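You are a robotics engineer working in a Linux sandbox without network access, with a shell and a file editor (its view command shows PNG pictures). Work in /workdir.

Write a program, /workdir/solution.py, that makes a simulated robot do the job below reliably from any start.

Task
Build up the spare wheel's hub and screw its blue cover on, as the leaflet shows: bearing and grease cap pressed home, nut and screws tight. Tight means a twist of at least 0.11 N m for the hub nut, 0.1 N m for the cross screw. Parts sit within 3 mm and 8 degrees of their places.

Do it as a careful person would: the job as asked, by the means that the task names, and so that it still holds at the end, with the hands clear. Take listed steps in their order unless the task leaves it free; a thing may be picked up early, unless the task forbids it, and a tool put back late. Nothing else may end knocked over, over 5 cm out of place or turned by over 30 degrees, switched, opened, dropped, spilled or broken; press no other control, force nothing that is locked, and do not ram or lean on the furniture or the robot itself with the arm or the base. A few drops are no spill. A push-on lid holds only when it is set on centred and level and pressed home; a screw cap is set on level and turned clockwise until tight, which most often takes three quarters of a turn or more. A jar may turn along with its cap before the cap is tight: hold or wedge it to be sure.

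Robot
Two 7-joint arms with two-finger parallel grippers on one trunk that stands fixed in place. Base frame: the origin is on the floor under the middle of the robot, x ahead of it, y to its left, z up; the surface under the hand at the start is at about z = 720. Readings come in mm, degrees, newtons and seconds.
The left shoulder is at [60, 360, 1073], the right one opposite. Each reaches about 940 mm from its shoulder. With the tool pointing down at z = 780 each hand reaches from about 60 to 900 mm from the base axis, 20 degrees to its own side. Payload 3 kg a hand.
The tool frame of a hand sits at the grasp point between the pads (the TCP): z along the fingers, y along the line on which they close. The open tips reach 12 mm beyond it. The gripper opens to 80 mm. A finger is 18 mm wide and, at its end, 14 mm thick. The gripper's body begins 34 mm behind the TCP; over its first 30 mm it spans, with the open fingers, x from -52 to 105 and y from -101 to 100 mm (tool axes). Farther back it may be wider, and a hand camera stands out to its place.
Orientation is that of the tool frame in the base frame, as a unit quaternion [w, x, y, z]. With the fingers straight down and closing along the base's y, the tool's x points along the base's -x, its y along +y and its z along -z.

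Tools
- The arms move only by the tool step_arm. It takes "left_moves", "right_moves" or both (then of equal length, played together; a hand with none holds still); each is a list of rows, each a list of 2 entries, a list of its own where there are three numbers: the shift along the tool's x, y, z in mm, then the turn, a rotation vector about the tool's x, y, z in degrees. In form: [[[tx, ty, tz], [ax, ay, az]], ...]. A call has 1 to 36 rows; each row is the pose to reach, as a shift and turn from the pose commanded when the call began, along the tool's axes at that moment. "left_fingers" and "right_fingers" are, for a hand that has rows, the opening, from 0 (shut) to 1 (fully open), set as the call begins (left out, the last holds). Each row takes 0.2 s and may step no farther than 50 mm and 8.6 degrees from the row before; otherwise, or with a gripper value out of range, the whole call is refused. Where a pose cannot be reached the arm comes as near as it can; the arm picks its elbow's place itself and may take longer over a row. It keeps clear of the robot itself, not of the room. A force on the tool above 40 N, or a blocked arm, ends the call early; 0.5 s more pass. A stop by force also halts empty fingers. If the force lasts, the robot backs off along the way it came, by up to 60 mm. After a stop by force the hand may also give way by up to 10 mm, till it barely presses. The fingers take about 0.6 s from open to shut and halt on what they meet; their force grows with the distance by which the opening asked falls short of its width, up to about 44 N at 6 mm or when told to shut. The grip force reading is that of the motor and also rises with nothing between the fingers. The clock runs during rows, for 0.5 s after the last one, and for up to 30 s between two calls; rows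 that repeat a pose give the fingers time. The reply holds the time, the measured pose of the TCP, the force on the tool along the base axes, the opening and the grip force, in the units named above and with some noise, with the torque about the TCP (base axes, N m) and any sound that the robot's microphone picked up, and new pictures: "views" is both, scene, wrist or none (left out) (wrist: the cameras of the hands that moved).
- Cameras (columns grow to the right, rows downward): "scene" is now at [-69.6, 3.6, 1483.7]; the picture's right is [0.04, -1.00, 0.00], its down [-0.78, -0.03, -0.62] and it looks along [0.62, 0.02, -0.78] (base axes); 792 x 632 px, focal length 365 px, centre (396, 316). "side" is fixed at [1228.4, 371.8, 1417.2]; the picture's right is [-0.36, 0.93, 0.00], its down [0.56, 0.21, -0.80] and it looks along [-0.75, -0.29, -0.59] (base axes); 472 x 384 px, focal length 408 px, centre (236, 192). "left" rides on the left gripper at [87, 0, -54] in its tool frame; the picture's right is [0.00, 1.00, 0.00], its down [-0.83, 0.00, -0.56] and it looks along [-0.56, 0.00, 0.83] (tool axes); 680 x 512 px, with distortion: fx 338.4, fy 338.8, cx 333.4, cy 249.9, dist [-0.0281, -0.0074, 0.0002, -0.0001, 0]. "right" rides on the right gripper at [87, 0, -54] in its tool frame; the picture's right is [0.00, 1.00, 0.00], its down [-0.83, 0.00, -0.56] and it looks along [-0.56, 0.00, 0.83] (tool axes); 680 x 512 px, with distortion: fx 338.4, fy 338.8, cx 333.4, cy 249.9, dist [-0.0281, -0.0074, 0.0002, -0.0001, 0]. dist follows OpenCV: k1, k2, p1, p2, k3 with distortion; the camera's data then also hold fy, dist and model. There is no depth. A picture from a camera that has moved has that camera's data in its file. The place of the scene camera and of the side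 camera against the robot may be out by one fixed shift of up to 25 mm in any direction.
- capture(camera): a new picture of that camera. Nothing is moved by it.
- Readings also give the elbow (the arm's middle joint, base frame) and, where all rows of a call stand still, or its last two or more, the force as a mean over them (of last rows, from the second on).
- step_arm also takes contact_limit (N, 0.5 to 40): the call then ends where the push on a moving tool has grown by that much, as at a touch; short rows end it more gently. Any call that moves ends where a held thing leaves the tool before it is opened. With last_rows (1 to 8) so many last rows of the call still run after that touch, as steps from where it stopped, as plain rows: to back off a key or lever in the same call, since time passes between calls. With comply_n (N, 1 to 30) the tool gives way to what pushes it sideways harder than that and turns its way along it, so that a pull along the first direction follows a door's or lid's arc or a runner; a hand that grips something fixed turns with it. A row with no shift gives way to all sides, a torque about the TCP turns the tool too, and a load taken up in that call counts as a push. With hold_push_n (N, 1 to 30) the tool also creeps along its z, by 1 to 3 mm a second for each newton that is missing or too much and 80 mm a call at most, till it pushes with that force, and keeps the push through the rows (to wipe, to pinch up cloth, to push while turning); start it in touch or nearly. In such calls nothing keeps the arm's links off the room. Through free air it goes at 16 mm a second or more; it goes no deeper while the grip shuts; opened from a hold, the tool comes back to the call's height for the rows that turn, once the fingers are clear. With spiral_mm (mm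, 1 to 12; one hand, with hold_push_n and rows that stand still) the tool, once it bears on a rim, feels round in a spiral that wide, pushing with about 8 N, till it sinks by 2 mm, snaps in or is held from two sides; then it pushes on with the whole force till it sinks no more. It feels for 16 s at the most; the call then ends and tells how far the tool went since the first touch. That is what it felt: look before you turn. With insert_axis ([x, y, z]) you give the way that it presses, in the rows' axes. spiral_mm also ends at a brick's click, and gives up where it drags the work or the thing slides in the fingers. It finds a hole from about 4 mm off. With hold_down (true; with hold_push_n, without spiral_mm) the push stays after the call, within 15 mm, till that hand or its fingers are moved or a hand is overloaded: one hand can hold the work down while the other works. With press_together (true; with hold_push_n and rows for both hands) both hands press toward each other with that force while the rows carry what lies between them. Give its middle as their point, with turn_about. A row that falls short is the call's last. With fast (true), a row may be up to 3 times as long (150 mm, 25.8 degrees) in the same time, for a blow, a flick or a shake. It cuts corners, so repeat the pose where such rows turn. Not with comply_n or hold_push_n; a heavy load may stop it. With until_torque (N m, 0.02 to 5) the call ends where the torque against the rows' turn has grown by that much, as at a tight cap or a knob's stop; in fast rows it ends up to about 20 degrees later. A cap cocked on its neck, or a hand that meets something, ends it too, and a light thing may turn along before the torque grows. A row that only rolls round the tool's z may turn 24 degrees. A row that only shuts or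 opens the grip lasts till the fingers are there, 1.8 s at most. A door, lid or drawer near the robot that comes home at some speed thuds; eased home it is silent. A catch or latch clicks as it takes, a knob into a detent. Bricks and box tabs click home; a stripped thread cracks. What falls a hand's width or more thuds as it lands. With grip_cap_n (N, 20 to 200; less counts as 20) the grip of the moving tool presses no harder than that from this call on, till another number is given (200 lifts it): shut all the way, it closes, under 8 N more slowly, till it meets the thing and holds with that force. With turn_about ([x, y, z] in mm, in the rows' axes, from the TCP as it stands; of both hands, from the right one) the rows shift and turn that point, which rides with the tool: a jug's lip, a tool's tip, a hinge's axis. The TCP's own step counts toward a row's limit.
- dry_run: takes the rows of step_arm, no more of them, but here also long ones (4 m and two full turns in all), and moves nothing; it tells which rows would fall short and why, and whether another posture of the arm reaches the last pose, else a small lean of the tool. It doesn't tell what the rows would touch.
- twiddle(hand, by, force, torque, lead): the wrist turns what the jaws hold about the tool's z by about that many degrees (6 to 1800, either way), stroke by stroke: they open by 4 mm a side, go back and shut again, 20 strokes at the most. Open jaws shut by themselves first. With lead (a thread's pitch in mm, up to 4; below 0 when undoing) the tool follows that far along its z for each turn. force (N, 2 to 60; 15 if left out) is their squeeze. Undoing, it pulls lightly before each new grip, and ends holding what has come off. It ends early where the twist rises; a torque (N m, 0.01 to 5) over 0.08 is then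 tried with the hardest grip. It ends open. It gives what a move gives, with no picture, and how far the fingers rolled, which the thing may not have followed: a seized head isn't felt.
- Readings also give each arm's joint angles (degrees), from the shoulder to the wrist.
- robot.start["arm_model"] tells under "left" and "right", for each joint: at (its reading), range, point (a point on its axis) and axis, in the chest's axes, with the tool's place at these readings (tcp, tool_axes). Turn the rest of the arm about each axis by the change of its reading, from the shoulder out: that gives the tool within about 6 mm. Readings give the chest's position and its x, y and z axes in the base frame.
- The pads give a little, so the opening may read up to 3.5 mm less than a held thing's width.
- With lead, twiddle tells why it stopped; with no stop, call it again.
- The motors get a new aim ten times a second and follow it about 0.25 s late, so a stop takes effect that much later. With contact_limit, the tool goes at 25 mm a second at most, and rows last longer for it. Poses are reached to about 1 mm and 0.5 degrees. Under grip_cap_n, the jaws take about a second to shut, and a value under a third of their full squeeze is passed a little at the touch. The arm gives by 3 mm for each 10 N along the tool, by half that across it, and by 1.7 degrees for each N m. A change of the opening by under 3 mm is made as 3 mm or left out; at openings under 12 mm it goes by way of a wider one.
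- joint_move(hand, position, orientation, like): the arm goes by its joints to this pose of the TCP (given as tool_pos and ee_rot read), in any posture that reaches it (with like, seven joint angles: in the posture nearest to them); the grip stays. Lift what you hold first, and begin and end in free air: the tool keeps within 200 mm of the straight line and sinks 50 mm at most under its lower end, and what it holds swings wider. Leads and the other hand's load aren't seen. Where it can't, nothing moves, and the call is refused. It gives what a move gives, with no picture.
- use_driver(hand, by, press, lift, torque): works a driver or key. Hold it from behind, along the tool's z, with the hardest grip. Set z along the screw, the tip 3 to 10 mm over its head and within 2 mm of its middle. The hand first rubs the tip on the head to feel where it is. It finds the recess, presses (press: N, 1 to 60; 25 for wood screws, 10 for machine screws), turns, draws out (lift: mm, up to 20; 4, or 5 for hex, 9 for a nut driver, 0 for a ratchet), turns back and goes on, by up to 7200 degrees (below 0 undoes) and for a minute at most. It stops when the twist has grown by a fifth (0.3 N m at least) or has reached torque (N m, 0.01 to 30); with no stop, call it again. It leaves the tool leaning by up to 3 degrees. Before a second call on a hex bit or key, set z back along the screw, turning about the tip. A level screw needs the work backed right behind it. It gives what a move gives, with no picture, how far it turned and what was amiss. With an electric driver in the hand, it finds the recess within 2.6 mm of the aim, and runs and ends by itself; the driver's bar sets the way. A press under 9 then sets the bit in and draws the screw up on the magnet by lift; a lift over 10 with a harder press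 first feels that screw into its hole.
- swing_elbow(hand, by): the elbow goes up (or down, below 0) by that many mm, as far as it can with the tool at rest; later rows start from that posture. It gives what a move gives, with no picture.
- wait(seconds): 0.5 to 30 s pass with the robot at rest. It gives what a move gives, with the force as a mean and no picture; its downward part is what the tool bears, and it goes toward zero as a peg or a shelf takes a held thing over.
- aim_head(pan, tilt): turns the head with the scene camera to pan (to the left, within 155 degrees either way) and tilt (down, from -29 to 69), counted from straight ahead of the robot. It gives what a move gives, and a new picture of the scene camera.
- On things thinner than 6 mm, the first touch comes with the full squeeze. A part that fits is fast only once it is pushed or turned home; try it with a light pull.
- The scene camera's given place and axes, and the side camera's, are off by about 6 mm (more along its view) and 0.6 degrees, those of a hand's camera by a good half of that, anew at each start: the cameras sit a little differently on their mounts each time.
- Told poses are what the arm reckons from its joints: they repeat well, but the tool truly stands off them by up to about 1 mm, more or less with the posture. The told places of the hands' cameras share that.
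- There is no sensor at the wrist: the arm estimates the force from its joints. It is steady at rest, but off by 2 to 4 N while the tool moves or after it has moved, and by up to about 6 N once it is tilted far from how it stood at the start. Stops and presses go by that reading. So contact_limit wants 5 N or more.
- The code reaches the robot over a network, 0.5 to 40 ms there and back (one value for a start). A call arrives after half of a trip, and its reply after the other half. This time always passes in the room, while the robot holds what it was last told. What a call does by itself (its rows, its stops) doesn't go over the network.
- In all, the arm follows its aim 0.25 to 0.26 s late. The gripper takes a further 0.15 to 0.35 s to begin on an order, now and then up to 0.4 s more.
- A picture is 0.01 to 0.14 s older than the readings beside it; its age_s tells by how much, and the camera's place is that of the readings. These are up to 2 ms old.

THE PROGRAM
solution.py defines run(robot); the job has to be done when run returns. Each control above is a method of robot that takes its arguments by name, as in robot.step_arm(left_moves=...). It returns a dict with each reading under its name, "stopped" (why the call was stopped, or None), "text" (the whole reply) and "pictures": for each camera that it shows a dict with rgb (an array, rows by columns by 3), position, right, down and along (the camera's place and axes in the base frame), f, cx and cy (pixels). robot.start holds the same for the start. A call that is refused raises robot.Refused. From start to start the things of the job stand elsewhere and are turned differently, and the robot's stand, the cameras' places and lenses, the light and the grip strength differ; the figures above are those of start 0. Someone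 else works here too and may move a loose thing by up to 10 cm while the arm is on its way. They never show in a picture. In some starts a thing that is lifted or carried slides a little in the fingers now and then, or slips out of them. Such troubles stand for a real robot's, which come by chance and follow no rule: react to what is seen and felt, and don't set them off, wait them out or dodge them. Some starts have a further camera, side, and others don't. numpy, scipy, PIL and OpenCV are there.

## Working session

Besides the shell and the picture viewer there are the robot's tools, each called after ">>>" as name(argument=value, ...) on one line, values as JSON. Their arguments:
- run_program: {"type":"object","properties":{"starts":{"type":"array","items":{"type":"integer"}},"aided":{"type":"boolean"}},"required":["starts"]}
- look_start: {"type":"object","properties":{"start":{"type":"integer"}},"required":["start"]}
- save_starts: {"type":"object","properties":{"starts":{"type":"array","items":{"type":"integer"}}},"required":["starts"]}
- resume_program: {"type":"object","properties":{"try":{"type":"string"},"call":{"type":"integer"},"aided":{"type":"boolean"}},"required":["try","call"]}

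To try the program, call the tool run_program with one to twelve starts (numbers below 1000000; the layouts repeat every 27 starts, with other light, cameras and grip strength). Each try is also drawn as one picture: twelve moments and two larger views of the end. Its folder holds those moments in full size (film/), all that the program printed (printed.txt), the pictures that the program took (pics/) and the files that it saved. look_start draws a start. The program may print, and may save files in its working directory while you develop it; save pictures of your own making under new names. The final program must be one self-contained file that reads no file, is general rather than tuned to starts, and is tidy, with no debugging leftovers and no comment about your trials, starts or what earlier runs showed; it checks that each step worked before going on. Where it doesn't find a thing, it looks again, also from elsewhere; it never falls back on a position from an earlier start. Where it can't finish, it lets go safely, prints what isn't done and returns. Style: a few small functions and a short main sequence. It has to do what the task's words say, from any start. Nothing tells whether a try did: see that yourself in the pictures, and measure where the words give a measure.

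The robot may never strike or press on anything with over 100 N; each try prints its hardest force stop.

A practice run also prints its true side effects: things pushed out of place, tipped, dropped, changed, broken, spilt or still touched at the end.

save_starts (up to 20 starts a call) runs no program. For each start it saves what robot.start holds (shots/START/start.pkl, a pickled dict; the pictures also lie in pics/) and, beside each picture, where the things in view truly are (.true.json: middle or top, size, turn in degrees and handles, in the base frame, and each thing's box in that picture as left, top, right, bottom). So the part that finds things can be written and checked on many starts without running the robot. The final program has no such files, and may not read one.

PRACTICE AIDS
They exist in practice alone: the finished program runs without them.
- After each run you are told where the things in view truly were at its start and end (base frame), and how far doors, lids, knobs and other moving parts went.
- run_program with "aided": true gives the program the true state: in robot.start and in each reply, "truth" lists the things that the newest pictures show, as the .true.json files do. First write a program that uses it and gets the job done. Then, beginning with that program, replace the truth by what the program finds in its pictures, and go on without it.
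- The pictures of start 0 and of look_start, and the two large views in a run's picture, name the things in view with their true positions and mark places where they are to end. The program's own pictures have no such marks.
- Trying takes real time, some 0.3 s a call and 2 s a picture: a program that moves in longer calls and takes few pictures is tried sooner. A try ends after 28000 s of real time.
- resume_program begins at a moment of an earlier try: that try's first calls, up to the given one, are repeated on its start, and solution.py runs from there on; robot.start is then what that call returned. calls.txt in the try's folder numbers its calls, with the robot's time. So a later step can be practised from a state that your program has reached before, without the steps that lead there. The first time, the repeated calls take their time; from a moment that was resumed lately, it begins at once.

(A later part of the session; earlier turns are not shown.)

```bash
cd /workdir; cat src/k_hub.py src/l_cover.py src/m_screws.py src/y_main.py src/z_run.py
```

```text
# ---------------------------------------------------------------- building up the hub

AXLE_TOP = DISC + 41
NUT_PITCH, NUT_FLATS = 1.5, 18.5
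SEATS = {BEARING: DISC + 13, SPACER: DISC + 20, SEAL: DISC + 19, WASHER: DISC + 26.5, NUT: DISC + 42, CAP: DISC + 26}


def onto_axle(arm, kind, **options):
    pose = fetch(arm, kind, arm.site.at(0, 0, SEATS[kind]), **options)
    lower(arm, pose, AXLE_TOP + kind.half + 3 - SEATS[kind], 2.5 if kind is NUT else 6)


def slide_on(arm, kind):
    onto_axle(arm, kind)
    let_go(arm)
    arm.site.unfitted[kind] -= 1


def press_on(arm, kind, opening):
    """Puts a part on the axle and presses it with both fingertips, harder and harder, till it snaps home."""
    if arm.site.unfitted[kind]:
        arm.snapped = False
        slide_on(arm, kind)
    top = arm.site.at(0, 0, SEATS[kind] + kind.half + TIP)
    arm.move(top + 6 * Z, opening=opening)
    arm.feel(top - 6 * Z, step=1)
    st(arm, 'touch')
    for force in (20, 30):
        if not arm.snapped:
            arm.hold(12, hold_push_n=force)
            st(arm, 'press %d' % force)
    if not arm.snapped:
        arm.move(arm.p - 18 * Z, step=2.5)
        st(arm, 'press hard')
    arm.move(top + 40 * Z, step=15)
    if not arm.snapped:
        raise Retry(f'the {kind.name} did not snap home')


def wound_back(arm, p):
    """Hand yaws at a place that leave the wrist room for a long clockwise stroke."""
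    yaws = np.arange(-180, 180, 15)
    wrists = [arm.postures(p, facing(yaw))[0][:1, 6] for yaw in yaws]
    return [yaw for yaw, wrist in zip(yaws, wrists) if len(wrist) and 65 < wrist[0] < 100]


def take_anew(arm, place, opening, squeeze):
    """Lets go, winds the wrist back by whole sides of a hexagon and grips again at a place."""
    arm.release(opening)
    arm.spin(-60 * max((108 - arm.q[6]) // 60, 0))
    arm.move(place, facing(angle_about(Z, Y, arm.R[:, 1])))
    arm.grip(squeeze)


def screw_nut(arm):
    """Runs the nut down. It is tight when it stands still and its corners force the jaws apart."""
    site = arm.site
    onto_axle(arm, NUT, yaws=wound_back(arm, site.at(0, 0, AXLE_TOP + 10)))
    st(arm, 'nut touch')
    start, turned = site.at(0, 0, arm.p[2]), arm.spin(240, hold_push_n=3)
    while turned < 3300:
        take_anew(arm, start - min(turned, 1900) / 360 * NUT_PITCH * Z, 32, 20)
        op = arm.opening
        if arm.opening < NUT_FLATS - 3:
            raise Retry('the hub nut has not stayed on the axle')
        turned += arm.spin(240 if turned < 1850 else 85)
        st(arm, 'stroke %d op %.1f q7 %d' % (turned, op, arm.q[6]))
        if turned > 1900 and arm.opening > NUT_FLATS + 1:
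            arm.release(32)
            arm.move(start + 40 * Z)
            arm.lost, site.unfitted[NUT] = None, 0
            return
    raise GiveUp('the hub nut does not get tight')


def seat_bush(arm, post):
    site, seat = arm.site, arm.site.at(*post, DISC + 38)
    lower(arm, fetch(arm, BUSH, seat, leans=(-20, -10, 0, 10, 20)), 8, 6, step=1)
    let_go(arm)
    views = chain([arm.look()], filter(None, (arm.look_at(seat, 150, [facing(yaw, -15)]) for yaw in (0, -70, -140))))
    if not any(seated(site, [view], BUSH, seat).score > .6 for view in views):
        arm.lost = Part(BUSH, seat)
        raise Retry('the bush has not stayed on its post')
    site.unfitted[BUSH] -= 1


# ---------------------------------------------------------------- the cover

COVER_RADIUS = 131.9
KNOB = 29.7                           # the top of its knob above its flange
SLOT_EDGES = ((35.5, 16.1), (44.3, 15.5), (55.6, 14.3), (64.3, 13.1))


def cover_axes(x):
    """x, single or in rows: the middle of the flange's top, its lean about x and y, and the way the slots point."""
    return Rot.from_rotvec(x[..., 3:5] @ [X, Y], degrees=True).as_matrix() @ turn(Z, x[..., 5])


def cover_rim(x, view=None):
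    axis = cover_axes(x)[:, 2]
    return circle(x[:3] - 1.65 * axis, COVER_RADIUS, 90, axis)


def cover_marks(x, view=None):
    """The holes, slots and knob."""
    holes = [circle(np.r_[post, -1.2], 3.4, 12) for post in POSTS]
    slots = [segment(np.r_[far, -15, z], np.r_[far, 15, z], 8) for far, z in SLOT_EDGES]
    points, tangents = joined(holes + slots + [circle((KNOB - 1.2) * Z, 21.2, 24)])
    return x[:3] + points @ cover_axes(x).T, tangents @ cover_axes(x).T


def rough_cover(views, centre):
    """The pose near a place that has blue within the rim and none beyond it, by a random search that narrows in."""
    poses = np.r_[centre, 0, 0, 0] + RANDOM.normal(0, (70, 70, 20, 12, 12, 0), (1000, 6))
    for width in (60, 40, 25, 16, 10, 7, 5, 3, 2):
        grows, scores = np.array([-1, -.6, -.2, .2, .6, 1]), 0
        rings = np.concatenate([circle(-1.65 * Z, COVER_RADIUS + width * grow, 24)[0] for grow in grows])
        points = poses[:, None, :3] + rings @ cover_axes(poses).swapaxes(1, 2)
        for view in views:
            blue = view.lookup('blue', lambda: ramp(view.log[..., 2] - view.log[..., 0], .1, .6), view.project(points))
            scores -= ((blue - .5) * view.shows(points)) @ np.sign(grows).repeat(24)
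        best = poses[np.argsort(-scores)[:15]]
        poses = best.repeat(30, 0) + RANDOM.normal(0, (.3, .3, .2, .12, .12, 0), (450, 6)) * width
    return best[0]


def measure_cover(views, centre):
    """The cover's pose, and the share of its marks that the pictures bear out."""
    x = fit([view.blueness() for view in views], cover_rim, rough_cover(views, centre), (9, 9, 9, 5, 5, 1), (8, 5, 3))[0]
    level = norm(x[3:5]) < 2
    x[3:5] *= not level
    x[5] = max(np.arange(-180, 180.), key=lambda yaw: sum(
        best_shift(view, cover_marks(np.r_[x[:5], yaw]), np.zeros((1, 3)), 1.5)[1] for view in views))
    return fit(views, cover_marks, x, (2, 2, 2, *[.001 if level else .1] * 2, 2), (4, 3, 2, 2))


def find_cover(arm):
    """Looks at the cover from three sides, near where it was last. Returns the middle of its flange and its axes."""
    site = arm.site
    for attempt in range(4):
        views, yaws = [], (0, 70, 140) if site.local(site.cover)[1] > -150 else (0, 60, -30)
        for distance, yaw, pitch in zip((290, 200, 200), yaws, (-30, -15, -10)):
            choices = [facing(yaw + 20 * attempt + change, tip) for tip in (pitch, 0) for change in (0, 25, -25)]
            view = arm.look_at(site.cover, distance + 30 * attempt, choices)
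            if view and not views:
                x = rough_cover([view], site.cover)
                site.cover = np.r_[x[:2], np.clip(x[2], COVER_REST, FLANGE)]
            views += [view] if view else []
        if len(views) > 1:
            x, share = measure_cover(views, site.cover)
            print('  cover', x, share)
            if share > .38:
                return x[:3], cover_axes(x)
    raise GiveUp('the cover was not found')


def carry_cover(arm, centre, axes):
    """Takes the cover by its knob and lowers it onto the bushes."""
    site, up, change = arm.site, axes[:, 2], arm.site.axes @ axes.T
    start, end = centre + (KNOB + 2) * up, site.at(0, 0, FLANGE + KNOB + 2)
    R = min((frame(facing(yaw)[:, 0], -up) for yaw in range(-60, 121, 15)), key=lambda R: arm.effort(start, R)
            + arm.effort(end, change @ R) + max(10 - room(site, start, R, 70, [])[0], 0))
    arm.go(start + 35 * up, R)
    arm.move(start + 16 * up, opening=70)
    arm.settle(start + 16 * up, R)
    if arm.feel(start, step=4, force=8) and norm(arm.p - start) > 2:
        raise Retry('a finger met the cover')
    arm.settle(start, R, .3)
    arm.grip()
    if not 40 < arm.opening < 49:
        raise Retry('the fingers missed the knob')
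    end, R = end + change @ R[:, 0] * ((arm.p - start) @ R[:, 0]), change @ arm.R
    arm.held = Grasp(Part(COVER, centre, up), arm.p, arm.R, 50)
    height = end[2] + 5 if norm(end - start) < 10 else max(end[2] + 25, start[2] + 15)
    arm.move(np.r_[start[:2], height], frame(arm.R[:, 0], -Z), step=15)
    arm.move(np.r_[end[:2], height], R, step=25)
    arm.move(end + 3 * Z, R, step=10)
    arm.settle(end + 3 * Z, R, .5, lever=100)
    arm.feel(arm.p - 10 * Z, step=1.5, force=8)
    print('  cover down', arm.p - end, Rot.from_matrix(arm.R @ R.T).as_rotvec(degrees=True))
    let_go(arm)
    site.cover = site.at(0, 0, FLANGE)


def fit_cover(arm):
    """Puts the cover on, and shifts it till its holes stand over the posts."""
    site, other = arm.site, arm.other.site
    park(arm.other)
    for allowed in (1.4, 1.4, 1.6, 1.9, 2.2, 2.6):
        centre, axes = find_cover(arm)
        misses = np.array([centre + axes @ [*post, 0] - site.at(*post, FLANGE) for post in POSTS])
        if norm(misses[:, :2]).max() < allowed and misses[:, 2].max() < 3:
            site.fitted, other.fitted = ([Part(COVER, seen.at(0, 0, FLANGE))] for seen in (site, other))
            other.wheel_before = None
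            return park(arm)
        carry_cover(arm, centre, axes)
    raise GiveUp('the cover does not line up with the posts')


def park(arm):
    arm.go(arm.site.at(-40, 345 if arm.side == 'left' else -480, 1080), facing())


# ---------------------------------------------------------------- the screws

def find_round(view, place, radius):
    """The middle of a hole or a screw's head, which are not blue, near a place on the cover, and how well it fits."""
    def rim(x, view=None):
        return circle(x, radius, 24)
    place = place + best_shift(view.blueness(), rim(place), grid(*[np.arange(-7, 7, .5)] * 2, (0,)), 1)[0]
    return fit([view.blueness()], rim, place, (1, 1, .01), (2, 2))


def insert_screw(arm, post):
    """Puts a screw through the cover, and draws the hole over the post with it."""
    site = arm.site
    seat = site.at(*post, FLANGE - 1.5)
    p, R = fetch(arm, SCREW, seat)
    arm.go(p + 36 * Z, R)
    hole, share = find_round(arm.look(), seat, 3.4)
    off = (hole - seat) * [1, 1, 0] * (share > .35)
    print('  hole', off, share)
    hover(arm, (p + .8 * off, R), 16)
    if norm(off) > 1.4 and arm.feel(arm.p - 7 * Z, step=1) and arm.p[2] < p[2] + 12:
        st(arm, '  drift %.1f' % (arm.p[2] - p[2]))
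        arm.settle(np.r_[p[:2], arm.p[2] + .5], R)
    sink(arm, p[2], 4, 1.5)
    st(arm, 'screw in %.1f' % (arm.p[2] - p[2]))
    let_go(arm)
    site.unfitted[SCREW] -= 1
    site.turned[post] = 0


def run_down(arm, post):
    """Turns a screw with the fingers till its head bears. They come down on it square to the dome."""
    site = arm.site
    if post not in site.turned:
        insert_screw(arm, post)
    place, outward = site.at(*post, FLANGE + TIP + 2.5), angle_about(Z, X, np.r_[post, 0])
    R = min((facing(outward), facing(outward + 180)), key=lambda R: arm.effort(place, R))
    arm.go(place + 35 * Z, R)
    arm.move(place + 12 * Z, R, opening=21)
    arm.settle(place + 12 * Z, R)
    arm.feel(place, step=3, force=8)
    arm.grip()
    while 7 < arm.opening < 12:
        site.turned[post] += arm.spin(300)
        st(arm, 'stroke %d' % site.turned[post])
        if site.turned[post] > 2000:
            arm.release(14)
            return arm.move(place + 40 * Z)
        take_anew(arm, place - min(site.turned[post] / 1000, 1) * Z, 14, 200)
    del site.turned[post]
    site.unfitted[SCREW] += 1
    arm.lost = Part(SCREW, place)
    raise Retry('the screw has not stayed in its hole')


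# ---------------------------------------------------------------- the job

def measure_wheel(left):
    right = left.other
    pictures = left.robot.start['pictures']
    centre, _ = max((find_wheel(View(pictures[name])) for name in ('scene', 'left', 'right')), key=lambda found: found[1])
    centre[2] = DISC
    learn_site(right, centre.copy())
    park(right)
    leaflet = find_leaflet(View(left.robot.capture(camera='scene')['pictures']['scene']))
    learn_site(left, centre.copy())
    left.site.leaflet = right.site.leaflet = leaflet
    print('  leaflet', leaflet)


def recover(arm):
    """Gets the hand clear, and empty of all but the screwdriver, after a step went wrong."""
    site = arm.site
    if not arm.held:
        arm.release(min(arm.opening + 8, 80))
    if arm.p[2] < FLANGE + 60:
        arm.move(arm.p + 40 * Z, step=15)
    if arm.held and arm.held.pivot is None:
        set_down(arm)
    elif arm.lost and not arm.held:
        part, arm.lost = arm.lost, None
        if part.kind is COVER:
            site.cover = np.r_[part.centre[:2], FLANGE]
        elif site.ground(part.centre) > BOARD or not look_for(arm, {part.kind: 1}, part.centre):
            site.dropped = True
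            if site.in_vain(part) > 1 or not search_fallen(arm, part.kind):
                search(arm, part.kind)


def persist(step, arm, *details):
    """Does a step, and does it again if it goes wrong."""
    for attempt in range(30):
        try:
            if attempt:
                recover(arm)
            return step(arm, *details)
        except Retry as trouble:
            print(f'{trouble}: trying again')
    raise GiveUp('it went wrong too often')


def steps(left, right):
    return [('measure the wheel', measure_wheel, left),
            ('press the bearing in', press_on, left, BEARING, 16),
            ('put the spacer on', slide_on, left, SPACER),
            ('put the dust seal on', slide_on, left, SEAL),
            ('put the washer on', slide_on, left, WASHER),
            ('tighten the hub nut', screw_nut, left),
            ('press the grease cap on', press_on, left, CAP, 20),
            *[(f'seat bush {i + 1}', seat_bush, left, post) for i, post in enumerate(POSTS)],
            ('fit the cover', fit_cover, right),
            *[(f'put screw {i + 1} in', insert_screw, left, post) for i, post in enumerate(POSTS)],
            *[(f'run screw {i + 1} down', run_down, left, post) for i, post in enumerate(POSTS)],
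            *[(f'tighten screw {i + 1}', tighten, left, post) for i, post in enumerate(POSTS)],
            ('lay the screwdriver back', lay_driver_back, left),
            ('draw the hand back', park, left)]


def stand_down(arm):
    """Puts down what the hand holds and draws it back, as far as that can be done."""
    for action in (recover, lay_driver_back, park):
        with suppress(GiveUp, Retry):
            action(arm)


def run(robot):
    left, right = Arm(robot, 'left'), Arm(robot, 'right')
    left.other, right.other = right, left
    to_do = steps(left, right)
    try:
        while to_do:
            persist(*to_do[0][1:])
            to_do.pop(0)
        print('The hub is built up and the cover is screwed on.')
    except GiveUp as reason:
        print(f'Stopped because {reason}. Not done:', ', '.join(name for name, *_ in to_do))
        for arm in (left, right):
            if arm.site:
                stand_down(arm)
```

```bash
cd /workdir; cat src/n_driver.py src/o_rake.py
```

```text
# ---------------------------------------------------------------- the screwdriver

HANDLE = 33.5


def tip_of(arm):
    return arm.held.offset + BLADE_TIP * arm.held.axis


def set_tip(arm, tip):
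    arm.held.axis = unit(arm.held.pivot - tip)
    arm.held.offset = tip - BLADE_TIP * arm.held.axis


def driver_grasps(arm, part, alongs, pitches, yaws=(0,)):
    """Free grasps on the screwdriver as it lies, this far from its collar; the best first. Fingers that come down
    askew to it turn it as they shut."""
    site, options = arm.site, []
    others = [other for other in site.parts + site.fittings if other is not part]
    for (along, pitch, roll), yaw in product(grid(alongs, pitches, (0, 8, 15, -8, -15)), yaws):
        R = turn(Z, yaw) @ frame(-part.axis, -Z) @ turn(X, roll) @ turn(Y, -pitch)
        middle, width, skew = part.centre + along * part.axis, HANDLE if along >= 0 else 5., (yaw + 90) % 180 - 90
        span = (width + 18 * abs(np.sin(np.radians(skew)))) / np.cos(np.radians(skew))
        low = site.floor_distance(toes(middle[None], R[None], np.array([span]))).min()
        depth, axis = max((1.2 - low) / -R[2, 2], 3), turn(Z, skew) @ part.axis
        if depth > 8.5 or span > 68:
            continue
        grasp = Grasp(Part(DRIVER, middle - along * axis, axis), middle - depth * R[:, 2], R, width, along >= 0)
        grasp.part, grasp.pivot, grasp.opening = part, depth * Z, span + 10
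        if all(min(room(site, grasp.before(back), R, grasp.opening, others)) > 2.4 for back in (0, 20, 50)):
            tried = sum(norm(grasp.p - failed.p) + 20 * norm((R - failed.R).ravel()) < 3 for failed in site.failures)
            cost = 5 * tried + depth / 2 + (abs(pitch) + abs(skew)) / 20 + abs(along - alongs[0]) / 10
            options.append((cost, grasp))
    options.sort(key=lambda option: option[0])
    for batch in range(0, len(options), 30):
        priced = [(cost + arm.effort(grasp.p, grasp.R) + arm.effort(grasp.before(50), grasp.R), grasp)
                  for cost, grasp in options[batch:batch + 30]]
        yield from (grasp for cost, grasp in sorted(priced, key=lambda option: option[0]) if np.isfinite(cost))


def clear_lane(site):
    """The screwdriver as it would lie on the free strip of board beside the screws' stands."""
    return Part(DRIVER, site.at(STANDS[0][0] - 65, 311, BOARD + 12.3), site.axes @ tilted(86.5, -90))


def homeward_grasp(arm, part, home):
    """Any grasp on the fallen screwdriver and a tool pose that lays it at its home; None if there is none."""
    for yaws in ((0, 180), (25, -25, 155, -155), (45, -45, 135, -135, 62, -62, 118, -118)):
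        for grasp in driver_grasps(arm, part, (45, 60, 75, 0, -30, -60, -90), (0, 20, -20, 35, -35), yaws):
            R = frame(Z, home.axis) @ frame(Z, grasp.R @ grasp.axis).T @ grasp.R
            p = home.centre + Z - R @ grasp.offset
            if room(arm.site, p, R, grasp.width + 10, [])[0] > 2.4 and np.isfinite(arm.effort(p, R)):
                grasp.pivot = None
                return grasp, (p, R)


def carry_driver_home(arm, part):
    """Moves the screwdriver from where it has fallen to where it lay."""
    home = arm.site.driver_home or clear_lane(arm.site)
    plan = homeward_grasp(arm, part, home)
    if not plan:
        raise GiveUp('the screwdriver is out of reach')
    take(arm, plan[0])
    lower(arm, plan[1], 8, 20)
    let_go(arm)
    look_for(arm, {DRIVER: 1}, home.centre)


def swivel_poses(arm, foot, R, first, last):
    """Tool poses that end with the axes R and keep the blade's tip on a foot, while the blade leans from a first to a
    last angle about R's y. The screwdriver then swivels between the pads. The first pose is a little way off."""
    pivot, blade, poses = arm.held.pivot, tip_of(arm) - arm.held.pivot, []
    for share, gap in zip(np.r_[0, np.linspace(0, 1, 12)], np.r_[25, np.zeros(12)]):
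        axes = R @ turn(Y, (first - angle_about(Y, Z, blade)) * max(1 - 1.4 * share, 0))
        way = R @ turn(Y, first + share * (last - first)) @ Z
        poses.append((foot - (norm(blade) + gap) * way - axes @ pivot, axes))
    return poses


def swivel(arm, foot, poses):
    """Tells whether the swivel ran to its end."""
    arm.go(*poses[0])
    arm.move(*poses[1], step=5, contact_limit=15)
    done = True
    for stretch in poses[2:4], poses[4:7], poses[7:]:
        arm.tuck_elbow()
        done = done and arm.follow(stretch, contact_limit=20)
    st(arm, 'swivel')
    pivot, arm.held.measured = arm.held.pivot, False
    set_tip(arm, pivot + unit((foot - arm.p) @ arm.R - pivot) * norm(tip_of(arm) - pivot))
    return done


def point_down(arm):
    """Swivels the screwdriver till it points along the fingers, by leaning its blade lightly on the tyre's side."""
    site, options = arm.site, []
    for heading in np.arange(45., 100, 7.5):
        foot = site.at(0, 0, DISC - 4) + (TYRE + 2.5) * tilted(90, heading)
        poses = swivel_poses(arm, foot, facing(heading), 62, 0)
        clear = min(room(site, p, R, arm.opening, [])[0] for p, R in poses)
        effort = arm.effort(*poses[0]) + np.median([arm.effort(*pose) for pose in poses[4::4]])
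        options.append((effort + (max(35 - clear, 0) / 10) ** 2, heading, foot, poses))
    print('  point down', min(options)[:2])
    _, heading, foot, poses = min(options)
    done = swivel(arm, foot, poses)
    arm.move(arm.p + 25 * tilted(80, heading), step=10)
    if not done:
        raise Retry('the screwdriver did not swivel')


def take_driver(arm):
    """Brings the screwdriver into the hand, pointing along the fingers, unless it is there."""
    if not arm.held:
        part = parts_of(arm, DRIVER)[0]
        grasp = next(driver_grasps(arm, part, (60, 56), (0, 10, 20)), None)
        if not grasp:
            carry_driver_home(arm, part)
            raise Retry('the screwdriver lay badly')
        take(arm, grasp)
        arm.move(arm.p + 30 * Z, step=15)
    if arm.held.axis[2] > -.9:
        point_down(arm)
    if not arm.held.measured:
        measure_tip(arm)
    if abs(tip_of(arm)[0]) > 12:
        lay_driver_down(arm)
        raise Retry('the screwdriver sat askew in the hand')


def laying_plans(arm):
    """Places from the screwdriver's home to the open board, with a foot and the poses that lay it down there."""
    site, home, lane = arm.site, arm.site.driver_home, clear_lane(arm.site)
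    for share in (0, .2, .4, .7, 1):
        part = Part(DRIVER, home.centre + share * (lane.centre - home.centre),
                    unit(home.axis + share * (lane.axis - home.axis)))
        for grasp in islice(driver_grasps(arm, part, (60,), (0, 10, 20)), 3):
            foot = grasp.p + grasp.R @ (grasp.pivot - norm(tip_of(arm) - arm.held.pivot) * grasp.axis)
            foot[2], last = site.ground(foot) + 2, angle_about(Y, Z, -grasp.axis)
            poses = swivel_poses(arm, foot, grasp.R, last - 57, last - 1.8)
            if all(np.isfinite(arm.effort(*pose)) for pose in poses[:3] + poses[4::4]):
                yield part.centre, foot, poses


def lay_driver_down(arm):
    """Puts the held screwdriver down tip first, and lets it swivel down flat."""
    plan = next(laying_plans(arm), None)
    if not plan:
        raise GiveUp('there is no room to put the screwdriver down')
    swivel(arm, *plan[1:])
    let_go(arm)
    look_for(arm, {DRIVER: 1}, plan[0])


def at_home(site, part):
    home = site.driver_home
    return home and norm(part.centre - home.centre) < 25 and angle(part.axis, home.axis) < 15


def lay_driver_back(arm):
    """Sees to it that the screwdriver lies where it did."""
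    site = arm.site
    if arm.held:
        lay_driver_down(arm)
    if site.driver_out and not at_home(site, parts_of(arm, DRIVER)[0]):
        carry_driver_home(arm, parts_of(arm, DRIVER)[0])
        if not at_home(site, parts_of(arm, DRIVER)[0]):
            raise Retry('the screwdriver has rolled away')
    site.driver_out = False


def see_tip(arm, view, reach):
    """Finds the blade's tip in a picture, by the four sides of its black end. Tells whether they were clear."""
    pivot, blade = arm.held.pivot, tip_of(arm) - arm.held.pivot
    swings, sideways = grid(np.arange(-reach, reach, .2), np.arange(-4, 4, .2)).T
    tips = pivot + turn(Y, np.degrees(swings / norm(blade))) @ blade + sideways[:, None] * Y
    sides = ((grid((-2.5, -1.7, -.9), (-3,), (0,)), -Y), (grid((-2.5, -1.7, -.9), (3,), (0,)), Y),
             (grid((0,), (-2, -1.2, 1.2, 2), (0,)), X), (grid((-2.7,), (-1, 0, 1), (0,)), -X))

    def light(points):
        return sample(view.log.mean(2), view.project(arm.p + (tips[:, None] + points) @ arm.R.T)).mean(1)
    steps = np.array([light(side + .7 * out) - light(side - .7 * out) for side, out in sides])
    best = (np.sign(steps) * np.sqrt(np.abs(steps))).sum(0).argmax()
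    print('  tip', tips[best], '%.2f' % steps[:, best].min())
    if steps[:, best].min() > .04:
        set_tip(arm, tips[best])
        return True
    return False


def measure_tip(arm):
    """Finds the held driver's length by touching the board, and its tip in a picture."""
    place, R = free_places(arm.site)[0] * [1, 1, 0] + BOARD * Z, facing(angle_about(Z, Y, arm.R[:, 1]))
    arm.go(place + 30 * Z - R @ tip_of(arm), R)
    view = arm.look()
    if not see_tip(arm, view, 12):
        see_tip(arm, view, 50)
    tip = tip_of(arm)
    arm.move(place + 12 * Z - R @ tip, R, step=10)
    if abs(tip[0]) < 12 and arm.feel(place - 14 * Z - R @ tip, step=1):
        st(arm, 'tip touch')
        set_tip(arm, np.r_[tip[:2], arm.p[2] - BOARD + .3])
    arm.move(arm.p + 12 * Z)
    see_tip(arm, arm.look(), 12)
    arm.held.measured = True
    pose_of(arm)


def aim_driver(arm, post):
    """Measures a screw's head and the driver's tip, and brings the tip over the head. Returns the head."""
    head, R = arm.site.at(*post, FLANGE + 4), facing(40)
    arm.go(head + 15 * Z + 18 * unit(arm.site.at(0, 0, head[2]) - head) - R @ tip_of(arm), R)
    view = arm.look()
    head = find_round(view, head - 2.5 * Z, 5.)[0] + 2.5 * Z
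    print('  head', arm.site.local(head))
    see_tip(arm, view, 7)
    arm.move(head + 7 * Z - R @ tip_of(arm), R)
    arm.settle(head + 7 * Z - R @ tip_of(arm), R, .4, lever=tip_of(arm)[2])
    return head


def draw_out(arm, idle):
    """Lifts the driver out of a screw's head. A twist, read against the idle one, may wedge it there."""
    top = arm.p[2] + 18
    for attempt in range(9):
        twist = arm.moment[2] - idle
        if (abs(twist) < .25 or attempt % 3 == 2) and not arm.feel(arm.p + (top - arm.p[2]) * Z, force=10):
            return
        arm.rows([[np.zeros(3), -2 * np.sign(arm.moment[2] - idle) * Z]] * 2, turn_about=tip_of(arm).tolist())
        st(arm, '  back %.2f' % idle)
    raise GiveUp('the screwdriver is stuck in a screw')


def tighten(arm, post):
    """Drives a screw till the twist rises with the tip in its head."""
    for attempt in range(6):
        take_driver(arm)
        head, idle = aim_driver(arm, post), arm.moment[2]
        arm.read(arm.robot.use_driver(hand=arm.side, by=2400, press=12, lift=4, torque=.35))
        reach = arm.p + arm.R @ tip_of(arm) - head
        st(arm, 'driven %s idle %.2f' % (reach, idle))
        tight = 'twist has grown' in str(arm.stopped) and reach[2] < 0 and norm(reach[:2]) < 5
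        draw_out(arm, idle)
        print('  ', seen(arm, SCREW))
        if tight:
            return
        if attempt % 2:
            measure_tip(arm)
    raise GiveUp('a screw does not get tight')


# ---------------------------------------------------------------- parts that the fingers cannot reach

LANE = WALL - 7.5                             # where the blade's tip runs in the gap between the board and the wall


def blade_points(tips, way):
    return tips[..., None, :] - np.r_[1.5:30:2, 30:100:5][:, None] * way[..., None, :]


def blade_clearance(site, parts, tips, way):
    """For rows of tip places and directions: how far the blade is from these parts and from all that is fixed."""
    blade = blade_points(tips, way)
    near = [site.distance(blade), site.floor_distance(blade)[..., 2:]] + [part.distance(blade) for part in parts]
    return np.min([distances.min(-1) for distances in near], axis=0) - 2.5


def way_out(site, tips, way):
    """Upward, or back along the blade from under the tyre's bulge."""
    return np.where(norm(site.local(tips)[..., :2])[..., None] < TYRE + 10, -way, Z)


def gap_stroke(site, x):
    """Tip places and tool axes that sweep the gap from behind x, and on past the board's end."""
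    blade = blade_points(site.at(x, LANE, TABLE + 1.5), site.axes @ tilted(132, 90))
    back = next(back for back in range(0, 900, 3) if all(
        part.distance(blade - back * site.axes[:, 0]).min() > 6.5 for part in site.parts))
    stations = [(x - back, LANE, 90), (max(x - back, 150), LANE, 90), (BOARD_END + 10, LANE, 70),
                (BOARD_END + 18, LANE - 6, 65), (BOARD_END + 45, LANE - 12, 55)]
    return [(site.at(x, y, TABLE + 1.5), frame(Z, site.axes @ tilted(132, heading))) for x, y, heading in stations]


def openness(site, places, parts):
    """How much room a part has at these places; on the table the board counts as in its way."""
    near = [site.distance(places), box_distance(site.local(places), (-300, -500, 0), (BOARD_END, BOARD_SIDE, BOARD))]
    near[1] = np.where(places[:, 2] > BOARD, 99, 1.3 * near[1])
    return -np.log(sum(np.exp(-distances / 15) for distances in near + [part.distance(places) + 15 for part in parts]))


def under_tyre(site, part):
    return norm(site.local(part.centre)[:2]) < TYRE + 7


def best_stroke(arm, gains, tips, R):
    """Of strokes with these gains, rows of tip places and tool axes, one that gains much and is easy; or None."""
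    order = (i for i in np.argsort(-gains)[:min(np.isfinite(gains).sum(), 150)] if in_reach(arm, tips[[0, -1], i], R[i]))
    costs = [(arm.effort(tips[0, i] - R[i] @ tip_of(arm), R[i]) / 8 - gains[i], i) for i in islice(order, 20)]
    return [(tip, R[min(costs)[1]]) for tip in tips[:, min(costs)[1]]] if costs else None


def poke_stroke(arm, part, tried):
    """Tip places and tool axes that push a part a little way toward open ground; None if it cannot be done."""
    site = arm.site
    others = [other for other in site.parts + site.fittings if other is not part]
    pitches, length = ((30, -30, 42, -42), 50) if under_tyre(site, part) else ((0, -15, -28, -40), 22)
    heading, yaw, pitch, aside = grid(np.arange(0, 360, 10), np.arange(-150, 61, 30), pitches, (0, -8, 8)).T
    push, R = tilted(90 + 0 * heading, heading), facing(yaw, pitch)
    way = R @ unit(tip_of(arm))
    middle = part.centre + way * ((site.ground(part.centre) + 1.5 - part.centre[2]) / way[:, 2])[:, None]
    middle += np.cross(Z, push) * aside[:, None]
    behind = np.array([part.depth(direction) for direction in push]) + 5.5 + np.abs(pitch) / 15
    first, last = middle - push * behind[:, None], middle + push * length
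    clear = [blade_clearance(site, others + [part], first + up * way_out(site, first, way), way) for up in (0, 10, 25)]
    clear += [blade_clearance(site, others, tips, way) for tips in np.linspace(middle, last, 3)]
    passing = np.linspace(first, middle + push * 22, 9)
    clear.append(2 - np.min([part.distance(blade_points(tips, way)).min(1) for tips in passing], 0))
    gains = openness(site, part.centre + 25 * push, others) - np.abs(pitch) / 150 - np.abs(yaw + 70) / 600
    gains += RANDOM.normal(0, .3 * tried, 36)[(heading // 10).astype(int)] - np.abs(aside) / 10
    return best_stroke(arm, np.where(np.min(clear, axis=0) > .8, gains, -np.inf), np.array([first, last]), R)


def rolling_stroke(arm, part):
    """Tip places and tool axes that roll a screw out from under the tyre, on the arc that it takes by itself."""
    site, spoke = arm.site, unit(part.axis * [1, 1, 0])
    others = [other for other in site.parts + site.fittings if other is not part]
    sense, along, yaw, pitch = grid((1, -1), (3, 0, -3), np.arange(-150, 61, 30), (20, -20, 30, -30, 42, -42)).T
    arcs = turn(Z, np.arange(-25, 140, 22)[:, None] * sense) @ spoke * (22 + along)[:, None]
    tips, R = part.centre * [1, 1, 0] - 22 * spoke + (BOARD + 1.2) * Z + arcs, facing(yaw, pitch)
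    clear = np.min([blade_clearance(site, others, row, R @ unit(tip_of(arm))) for row in tips], axis=0)
    gains = openness(site, tips[4] + 4 * Z, others) - np.abs(pitch) / 50 + along / 10
    return best_stroke(arm, np.where(clear > .5, gains, -np.inf), tips, R)


def hook_stroke(arm, part):
    """Tip places and tool axes that pull a ring by its bore from the edge of the gap onto the board."""
    first = part.centre * [1, 1, 0] + (BOARD + 1.5) * Z
    tips = first, first - 40 * arm.site.axes[:, 1]
    for R in (frame(tilted(90, heading), tilted(lean, 90)) for lean in (165, 155) for heading in (-90, -120, -60, 180, 0)):
        if in_reach(arm, tips, R):
            return [(tip, R) for tip in tips]


def in_reach(arm, tips, R):
    hands = [tip - R @ tip_of(arm) for tip in (*tips, tips[0] + 45 * Z)]
    return all(min(room(arm.site, p, R, arm.opening, [])) > 8 and np.isfinite(arm.effort(p, R)) for p in hands)


def freeing_stroke(arm, part):
    """A stroke that suits how a part lies, and another one if that has left it there; None if there is none."""
    site = arm.site
    (x, y, _), tried = site.local(part.centre), sum(norm(part.centre - place) < 5 for place in site.raked)
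    plans = [lambda: poke_stroke(arm, part, tried)]
    if x < BOARD_END + 12 and y > BOARD_SIDE - 4:
        plans.insert(int(x > BOARD_END - 6), lambda: gap_stroke(site, x))
        if part.kind.bore > 5 and part.centre[2] > BOARD - 4:
            plans.insert(0, lambda: hook_stroke(arm, part))
    if part.kind is SCREW and under_tyre(site, part):
        plans.insert(0, lambda: rolling_stroke(arm, part))
    stations = next(filter(None, (plan() for plan in np.roll(plans, -tried))), None)
    site.raked += [part.centre] if stations else []
    return stations


def stroke(arm, stations):
    """Sets the blade in at the first station and moves it through the others, till something resists."""
    (p, R), *rest = [(tip - R @ tip_of(arm), R) for tip, R in stations]
    out = way_out(arm.site, stations[0][0], R @ unit(tip_of(arm)))
    arm.go(p + 45 * out, R)
    arm.move(p + 15 * out, R, step=15)
    arm.settle(p + 15 * out, R, .5, lever=180)
    free = not arm.feel(p, force=7)
    for p, R in rest:
        for goal in np.linspace(arm.p, p, int(norm(p - arm.p) / 90) + 2)[1:]:
            free = free and arm.move(goal, R, step=5, contact_limit=8)
            arm.tuck_elbow()
        watch(arm)
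    end = arm.p + arm.R @ tip_of(arm)
    arm.move(arm.p - 3 * unit(stations[1][0] - stations[0][0]) + 45 * out, step=15)
    return end


def rake(arm, stations):
    """Makes a stroke and looks for the parts that it has moved."""
    site = arm.site
    take_driver(arm)
    end = stroke(arm, stations)
    if not see_tip(arm, arm.look(), 4):
        measure_tip(arm)
    tips = np.concatenate([np.linspace(a, b, 60) for (a, _), (b, _) in zip(stations, stations[1:])])
    site.parts = [part for part in site.parts if part.distance(tips).min() > 14]
    look_for(arm, {**site.missing(), DRIVER: 0}, end)


def rake_out(arm, kind):
    """Pushes the parts that no grasp reaches into the open with the screwdriver's blade."""
    site, swept = arm.site, False
    kinds = [kind] if site.unfitted[CAP] else [BUSH, SCREW]
    take_driver(arm)
    for _ in range(20):
        stuck = sorted((part for part in stuck_parts(arm) if part.kind in kinds), key=lambda part: -part.centre[0])
        stations = next(filter(None, (freeing_stroke(arm, part) for part in stuck)), None)
        print('RAKE', [(part.kind.name, site.local(part.centre).round(), round(part.tilt)) for part in stuck])
        if not stations and not swept and any(site.missing()[kind] for kind in kinds):
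            stations, swept = gap_stroke(site, -115), True
        if not stations:
            break
        rake(arm, stations)
        swept |= site.ground(stations[0][0]) > BOARD
    lay_driver_back(arm)
```

```bash
cd /workdir; cat dev/x3.py dev/inject.py dev/e12.py dev/off.py dev/mk.sh dev/inj.sh dev/tr.sh dev/lg.sh dev/sub.py
```

```text
import pickle; cv2.setNumThreads(1)
try:
    import threadpoolctl; threadpoolctl.threadpool_limits(1)
except ImportError: pass
np.set_printoptions(suppress=True,precision=2,linewidth=200)
STD=('time_s','tool_pos','ee_rot','_force','mean force','_moment','_opening','joint angles','_elbow','chest','head pan','joints allow','stops so far')
def extra(r): return ' ; '.join(l[:90] for l in r['text'].split('\n') if not any(k in l.split(':')[0] for k in STD))
def st(A,tag): print(tag,'t',A.reply['time_s'],A.p.round(1),'F',A.force,'M',A.moment,'op',A.opening,'|',extra(A.reply))
def things(r):
    t=r['truth']; return t if isinstance(t,list) else t['things']
def tell(A,names):
    r=A.robot.capture(camera=A.side)
    T=[t for t in things(r) if t['name'] in names]
    print('   truth',[(t['name'],t['centre'],t['tilt'],t['yaw']) for t in T]); return T
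def must(ok):
    if not ok: raise GiveUp('move failed')
def setup(robot,k=7,c=(437.4,214.5)):
    if 'arm_model' not in robot.start:
        d=pickle.load(open('/workdir/shots/%d/start.pkl'%k,'rb')); robot.start['arm_model']=d['arm_model']
    L=Arm(robot,'left'); R=Arm(robot,'right'); S=L.site=R.site=Site(np.r_[c[:2],DISC]); return L,R,S
KINDS={'ball bearing':BEARING,'spacer':SPACER,'dust seal':SEAL,'axle washer':WASHER,'hub nut':NUT,'grease cap':CAP,'rubber bush':BUSH,'cross screw':SCREW,'cross screwdriver':DRIVER,'blue cover':COVER}
def chatty(robot):
    jm=robot.joint_move
    def wrapped(**k):
        try:
            r=jm(**k); d=np.array(r[k['hand']+'_joint angles'])-k['like']
            if np.abs(d).max()>8: print('  POSTURE',np.round(k['like']),d.round(),str(r['stopped'])[:20])
            return r
        except robot.Refused as e: print('REFUSED',str(e)[:200],np.round(k['position']),np.round(k['like'])); raise
    robot.joint_move=wrapped

LOG=[]; TAG=['']
def record():
    def look(self):
        r=self.robot.capture(camera=self.side); pic=r['pictures'][self.side]
        LOG.append(dict(tag=TAG[0],side=self.side,pic={**pic,'rgb':cv2.imencode('.png',pic['rgb'])[1]},opening=self.opening,p=self.p,R=self.R,q=self.q,mount=self.mount,truth=things(r) if 'truth' in r else None,n=len(LOG)))
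        return View(pic,self.mount,self.opening)
    Arm.look=look
def dump(**k): pickle.dump(dict(log=LOG,**k),open('data.pkl','wb'))

import builtins
OUT=[]
def print(*a,show=False):
    with open('log.txt','a') as f: builtins.print(*a,file=f)
    if show: builtins.print(*a)
NCALL=[0]; LIMIT=[2500]
def counted(robot):
    for name in ('step_arm','capture','joint_move','use_driver','wait','aim_head','twiddle','dry_run','swing_elbow'):
        def wrap(fn):
            def g(**k):
                r=fn(**k); NCALL[0]+=1; s=str(r.get('stopped'))
                if NCALL[0]>LIMIT[0]: raise GiveUp('too many calls')
                if s!='None' and not ('as much as was' in s or 'it sank' in s) :
                    side=k.get('hand') or ('left' if 'left_moves' in k else 'right')
                    import traceback; print('STOP call',NCALL[0],s[:80],side,r[side+'_tool_pos'],r[side+'_force'],r[side+'_joint angles'],'>'.join(f.name for f in traceback.extract_stack()[-8:-1]))
                return r
            return g
        setattr(robot,name,wrap(getattr(robot,name)))
def plain(o):
    if isinstance(o,Kind): return ('KIND',o.name)
    if isinstance(o,(Part,Grasp,Site)): return ('OBJ',type(o).__name__,{k:plain(v) for k,v in o.__dict__.items() if k not in ("views","check","wheel_before")})
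    if isinstance(o,list): return [plain(v) for v in o]
    if isinstance(o,dict): return ('DICT',[(plain(k),plain(v)) for k,v in o.items()])
    return o
def rich(o):
    if isinstance(o,list): return [rich(v) for v in o]
    if isinstance(o,tuple) and o and isinstance(o[0],str):
        if o[0]=='KIND': return [k for k in globals().values() if isinstance(k,Kind) and k.name==o[1]][0]
        if o[0]=='DICT': return {rich(k):rich(v) for k,v in o[1]}
        x=Site(np.zeros(3)) if o[1]=='Site' else object.__new__(globals()[o[1]]); x.__dict__.update({k:rich(v) for k,v in o[2].items()})
        if o[1]=='Part': x.doubts=getattr(x,'doubts',0)
        return x
    return o
def checkpoint(name,L,R,**more):
    L.site.failures=[]
    L.hold()
    pickle.dump(dict(call=NCALL[0],model={k:L.robot.start[k] for k in ('arm_model','chest position','chest axes')},arms=[dict(mount=A.mount,site=plain(A.site),held=plain(A.held),lost=plain(A.lost)) for A in (L,R)],**more),open('ck_%s.pkl'%name,'wb')); print('CHECKPOINT',name,'call',NCALL[0])
def restore(robot,path):
    d=pickle.load(open('/workdir/runs/'+path,'rb')); robot.start.update(d['model']); NCALL[0]=d.get('call',0); A=[Arm(robot,'left'),Arm(robot,'right')]
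    for a,s in zip(A,d['arms']): a.mount,a.site,a.held=s['mount'],rich(s['site']),rich(s['held']); a.lost=rich(s.get('lost')); a.site.dropped=bool(a.site.dropped); a.site.cover=a.site.at(15,-365,COVER_REST) if "cover" not in dict(s["site"][2]) else a.site.cover
    A[0].other,A[1].other=A[1],A[0]
    return *A,d
def nearest_truth(part,T):
    T=[t for t in T if KINDS.get(t['name']) is part.kind]
    return min(T,key=lambda t:norm(part.centre-t['centre'])) if T else None
def seen(A,kind,tag='placed'):
    TAG[0]=tag; A.look(); T=LOG[-1]['truth']; TAG[0]='other'
    return T and [(A.site.local(np.array(t['centre'])).round(1).tolist(),t['tilt'],t['yaw']) for t in T if KINDS.get(t['name']) is kind and t['centre'][2]>775]
def trace():
    global still_there,survey,look_for
    la,sv,lf=still_there,survey,look_for
    def err(p):
        T=[t for l in LOG[-3:] for t in l['truth'] or []]; t=T and nearest_truth(p,T)
        return '%s(%d,%d|%d|%.2f)'%(p.kind.name.split()[-1],*SITE[0].local(p.centre)[:2],p.tilt,p.score)+(' err %s/%d'%((p.centre-t['centre']).round(1),t['tilt']) if t else '')
    def still_there(arm,part):
        SITE[0]=arm.site; TAG[0]='again'; f=la(arm,part); TAG[0]='other'
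        print('  again t',arm.reply['time_s'],f,err(part),'%.2f %.2f'%part.check[:2],part.check[2][:2].round(1)); return f
    def look_for(arm,wanted,place,*a):
        SITE[0]=arm.site; TAG[0]='for'; f=lf(arm,wanted,place,*a); TAG[0]='other'; print('  look_for',[k.name.split()[-1] for k in wanted for i in range(wanted[k])],arm.site.local(place).round(),[err(p) for p in f]); return f
    def survey(arm,*a):
        TAG[0]='parts'; n=len(LOG); sv(arm,*a); TAG[0]='other'; print('  survey',len(LOG)-n,'t',arm.reply['time_s'],' '.join('%s(%d,%d|%d|%.2f)'%(p.kind.name.split()[-1],*arm.site.local(p.centre)[:2],p.tilt,p.score) for p in arm.site.parts))
SITE=[None]
def watch(A):
    TAG[0]='rake'; A.look(); T=LOG[-1]['truth'] or []; TAG[0]='other'; S=A.site
    print('   tip',S.local(A.p+A.R@tip_of(A)).round(1),'F',A.force,str(A.stopped)[:40],' '.join('%s(%d,%d,%d|%d,%d)'%(t['name'].split()[-1][:4],*(S.local(np.array(t['centre']))-[0,0,700]).round(),t['tilt'],t['yaw']) for t in T if t['name'] in KINDS and norm(np.array(t['centre'])-A.p-A.R@tip_of(A))<60))

def pose_of(A):
    TAG[0]='driver'; A.look(); T=LOG[-1]['truth'] or []; TAG[0]='other'
    for t in T:
        if 'driver' in t['name']: print('   driver mid in tool',((np.array(t['centre'])-A.p)@A.R).round(1),'model',(A.held.offset-13.3*A.held.axis).round(1),'op',A.opening,t['tilt'],t['yaw'])

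SKIP=(17,18,19,21,22,23)
QUOTA={BEARING:0,SPACER:0,SEAL:0,WASHER:0,NUT:1,CAP:1,BUSH:2,SCREW:2,DRIVER:1,COVER:1}
def drop(arm,way):
    kind=arm.held.part.kind; QUOTA[kind]-=1; held=arm.held; arm.held=None
    arm.move(arm.p+way,step=30,opening=min(arm.opening+12,80)); arm.lost=held.carried(arm.p,arm.R); arm.hold(5)
    print('INJECT',kind.name,arm.site.local(arm.lost.centre).round()); raise Retry('a part slipped out')
_take=take; _move=Arm.move; DICE=[None]
def dice(arm):
    if DICE[0] is None: DICE[0]=np.random.default_rng(int(arm.site.origin.sum()*1000)%100000)
    return DICE[0]
def take(arm,grasp):
    _take(arm,grasp); kind=grasp.part.kind; S=arm.site; D=dice(arm)
    if QUOTA[kind]>0 and (grasp.part.tilt<5 or kind is DRIVER) and S.ground(grasp.part.centre)<=BOARD:
        for _ in range(10):
            if kind is DRIVER: p=arm.p+[D.uniform(0,70),D.uniform(0,30),D.uniform(20,60)]; R=turn(Z,D.uniform(0,40))@arm.R; way=20*X
            else: p=S.at(0,0,D.uniform(875,900))+D.uniform(70,200)*tilted(90,D.uniform(30,150)); R=facing(D.uniform(-90,30)); way=unit((S.at(0,0,p[2])-p))*60
            if arm.travel(p,R): drop(arm,way)
def move(self,p,R=None,step=45.,**k):
    k['step']=step
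    if self.held and self.held.part.kind is COVER and QUOTA[COVER]>0 and norm((p-self.p)[:2])>100:
        _move(self,self.p+(p-self.p)*dice(self).uniform(0,.45),**k); drop(self,unit(p-self.p)*30)
    return _move(self,p,R,**k)
Arm.move=move
_fp=fallen_part
def fallen_part(site,views,kind):
    f=_fp(site,views,kind); T=[t for l in LOG[-3:] for t in l['truth'] or [] if KINDS.get(t['name']) is kind and t['centre'][2]>775]
    print('  fallen',f and (site.local(f.centre).round().tolist(),round(f.tilt),round(f.score,2)),'truth',sorted({(*site.local(np.array(t['centre'])).round().astype(int).tolist(),t['tilt']) for t in T})); return f
FROM=None; UNTIL=99; BUDGET=1500; STRICT=False
SKIP=globals().get('SKIP',())
def run(robot):
    record(); chatty(robot); counted(robot); trace()
    if FROM: L,R,d=restore(robot,FROM); first=d['step']
    else: L,R,first=Arm(robot,'left'),Arm(robot,'right'),0
    L.other,R.other=R,L; LIMIT[0]=NCALL[0]+BUDGET
    try:
        for i,(name,*step) in list(enumerate(steps(L,R)))[first:UNTIL]:
            if i in SKIP: continue
            TAG[0]='wheel' if i==0 else 'other'
            step[0](*step[1:]) if STRICT else persist(*step)
            kind=[k for k in step if isinstance(k,Kind)] or {screw_nut:[NUT],seat_bush:[BUSH],insert_screw:[SCREW],run_down:[SCREW],fit_cover:[COVER]}.get(step[0])
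            print('DONE',name,'t',L.reply['time_s'],seen(L,kind[0]) if kind else '')
            checkpoint(str(i+1),L,R,step=i+1)
        print('ALL DONE t',L.reply['time_s'],'calls',NCALL[0],show=True)
    except (GiveUp,Retry) as e: print('GIVEUP',name,e,show=True)
    finally: dump(left=(L.site.origin,L.site.yaw,L.mount))
import pickle,time,glob,sys
for f in sorted(glob.glob('/workdir/src/[a-y]*.py')): exec(compile(open(f).read(),f,'exec'))
np.set_printoptions(suppress=True,precision=1,linewidth=200)
class Fake:
    def __init__(s,k): s.start=pickle.load(open(f'/workdir/shots/{k}/start.pkl','rb'))
def arms(k,c):
    r=Fake(k); L=Arm(r,'left'); R=Arm(r,'right'); S=L.site=R.site=Site(np.r_[c[:2],DISC]); return L,R,S

def load(path):
    d=pickle.load(open(path,'rb'))
    for l in d['log']: l['pic']['rgb']=cv2.imdecode(l['pic']['rgb'],1)
    return d
def views(d,tag,side='left',mount=None): return [View(l['pic'],l['mount'] if mount is None else mount,l['opening']) for l in d['log'] if l['tag']==tag and l['side']==side]
def truths(d):
    out=[]
    for l in d['log']:
        for t in l['truth'] or []:
            if not any(o['name']==t['name'] and norm(np.subtract(o['centre'],t['centre']))<6 for o in out): out.append(t)
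    return out
def draw(v,P,s=2,col=(0,255,0),im=None):
    if im is None: im=cv2.resize(v.picture['rgb'][:,:,::-1],None,fx=s,fy=s,interpolation=cv2.INTER_CUBIC)
    for p in (P if np.iscomplexobj(P) else v.project(P)).ravel(): cv2.circle(im,(int(round((p.real+.5)*s-.5)),int(round((p.imag+.5)*s-.5))),0 if s<4 else 1,col,-1)
    return im
sys.path.insert(0,'/workdir/dev')
from mont import mont
_x=open('/workdir/dev/x3.py').read(); exec(_x[_x.index('def rich'):_x.index('def checkpoint')]); exec(_x[_x.index('KINDS='):_x.index('def chatty')])
def from_ck(path):
    d=pickle.load(open('/workdir/runs/'+path,'rb')); r=Fake(int(path.split('start')[1].split('/')[0])%27); r.start.update(d['model']); A=[Arm(r,'left'),Arm(r,'right')]
    for a,s in zip(A,d['arms']): a.mount,a.site,a.held=s['mount'],rich(s['site']),rich(s['held'])
    return A
#!/bin/bash
# mk.sh extra files... : src modules + extras -> solution.py
cd /workdir; cat $(ls src/[a-y]*.py) "$@" > solution.py; python -m py_compile solution.py && wc -l solution.py
#!/bin/bash
# inj.sh run starts : what followed each drop
r=$1; shift
for k in "$@"; do echo "== $k"; grep -E "INJECT|fallen|look_for|trying|GIVEUP|^DONE|ALL DONE|RAKE|set down|survey|cover \[" runs/${r}_start$k/log.txt | grep -v "slipped out" | sed -E 's/: trying again//; s/^DONE (.*) t ([0-9]+).*/[\1 \2]\n/; s/^  survey.*/survey/; s/  look_for \[[^]]*\] \[[^]]*\]/ L/; s/\.0//g; s/  set down .* (True|False).*/ put-\1/; s/array//g; s/ err \[[^]]*\]//g; s/ +/ /g' | tr -d "'" | awk '{if($0=="")print ""; else printf "%s;",substr($0,1,130)}' | cut -c1-${W:-700}; done
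#!/bin/bash
# tr.sh run starts... : troubles only
r=$1; shift
for k in "$@"; do echo "== $k"; grep -E "trying again|GIVEUP|^DONE|ALL DONE" runs/${r}_start$k/log.txt | sed -E 's/: trying again//; s/^DONE (.*) t ([0-9]+).*/[\1 \2]/; s/(press|put|seat|tighten|measure|fit) (the )?//; s/ (on|in) ([0-9]+)\]/ \2]/' | uniq -c | sed -E 's/^ +1 //; s/^ +//' | tr '\n' ';' | sed -E 's/(\[[^]]*\];)+(\[[^]]*\];)/\2/g'; echo; done
#!/bin/bash
# lg.sh run width starts... : the logs without the routine lines
r=$1; w=$2; shift; shift
for k in "$@"; do echo "== $k"; grep -v -E "^CHECK|leaflet|survey|DONE wheel" runs/${r}_start$k/log.txt | sed -E 's/ F \[[^]]*\] M \[[^]]*\]//; s/ +/ /g' | cut -c1-$w | uniq -c | sed -E 's/^ +1 //; s/^ +//'; done
def sub(f,*pairs):
    f=f if '/' in f else '/workdir/src/'+f
    s=open(f).read()
    for a,b in zip(pairs[::2],pairs[1::2]):
        assert a in s,(f,a)
        s=s.replace(a,b)
    open(f,'w').write(s)
def cut(f,a,b,new):
    "replace from a up to (not including) b; b None = to the end"
    f=f if '/' in f else '/workdir/src/'+f
    s=open(f).read(); i=s.index(a); j=len(s) if b is None else s.index(b,i+1)
    open(f,'w').write(s[:i]+new+s[j:])
```

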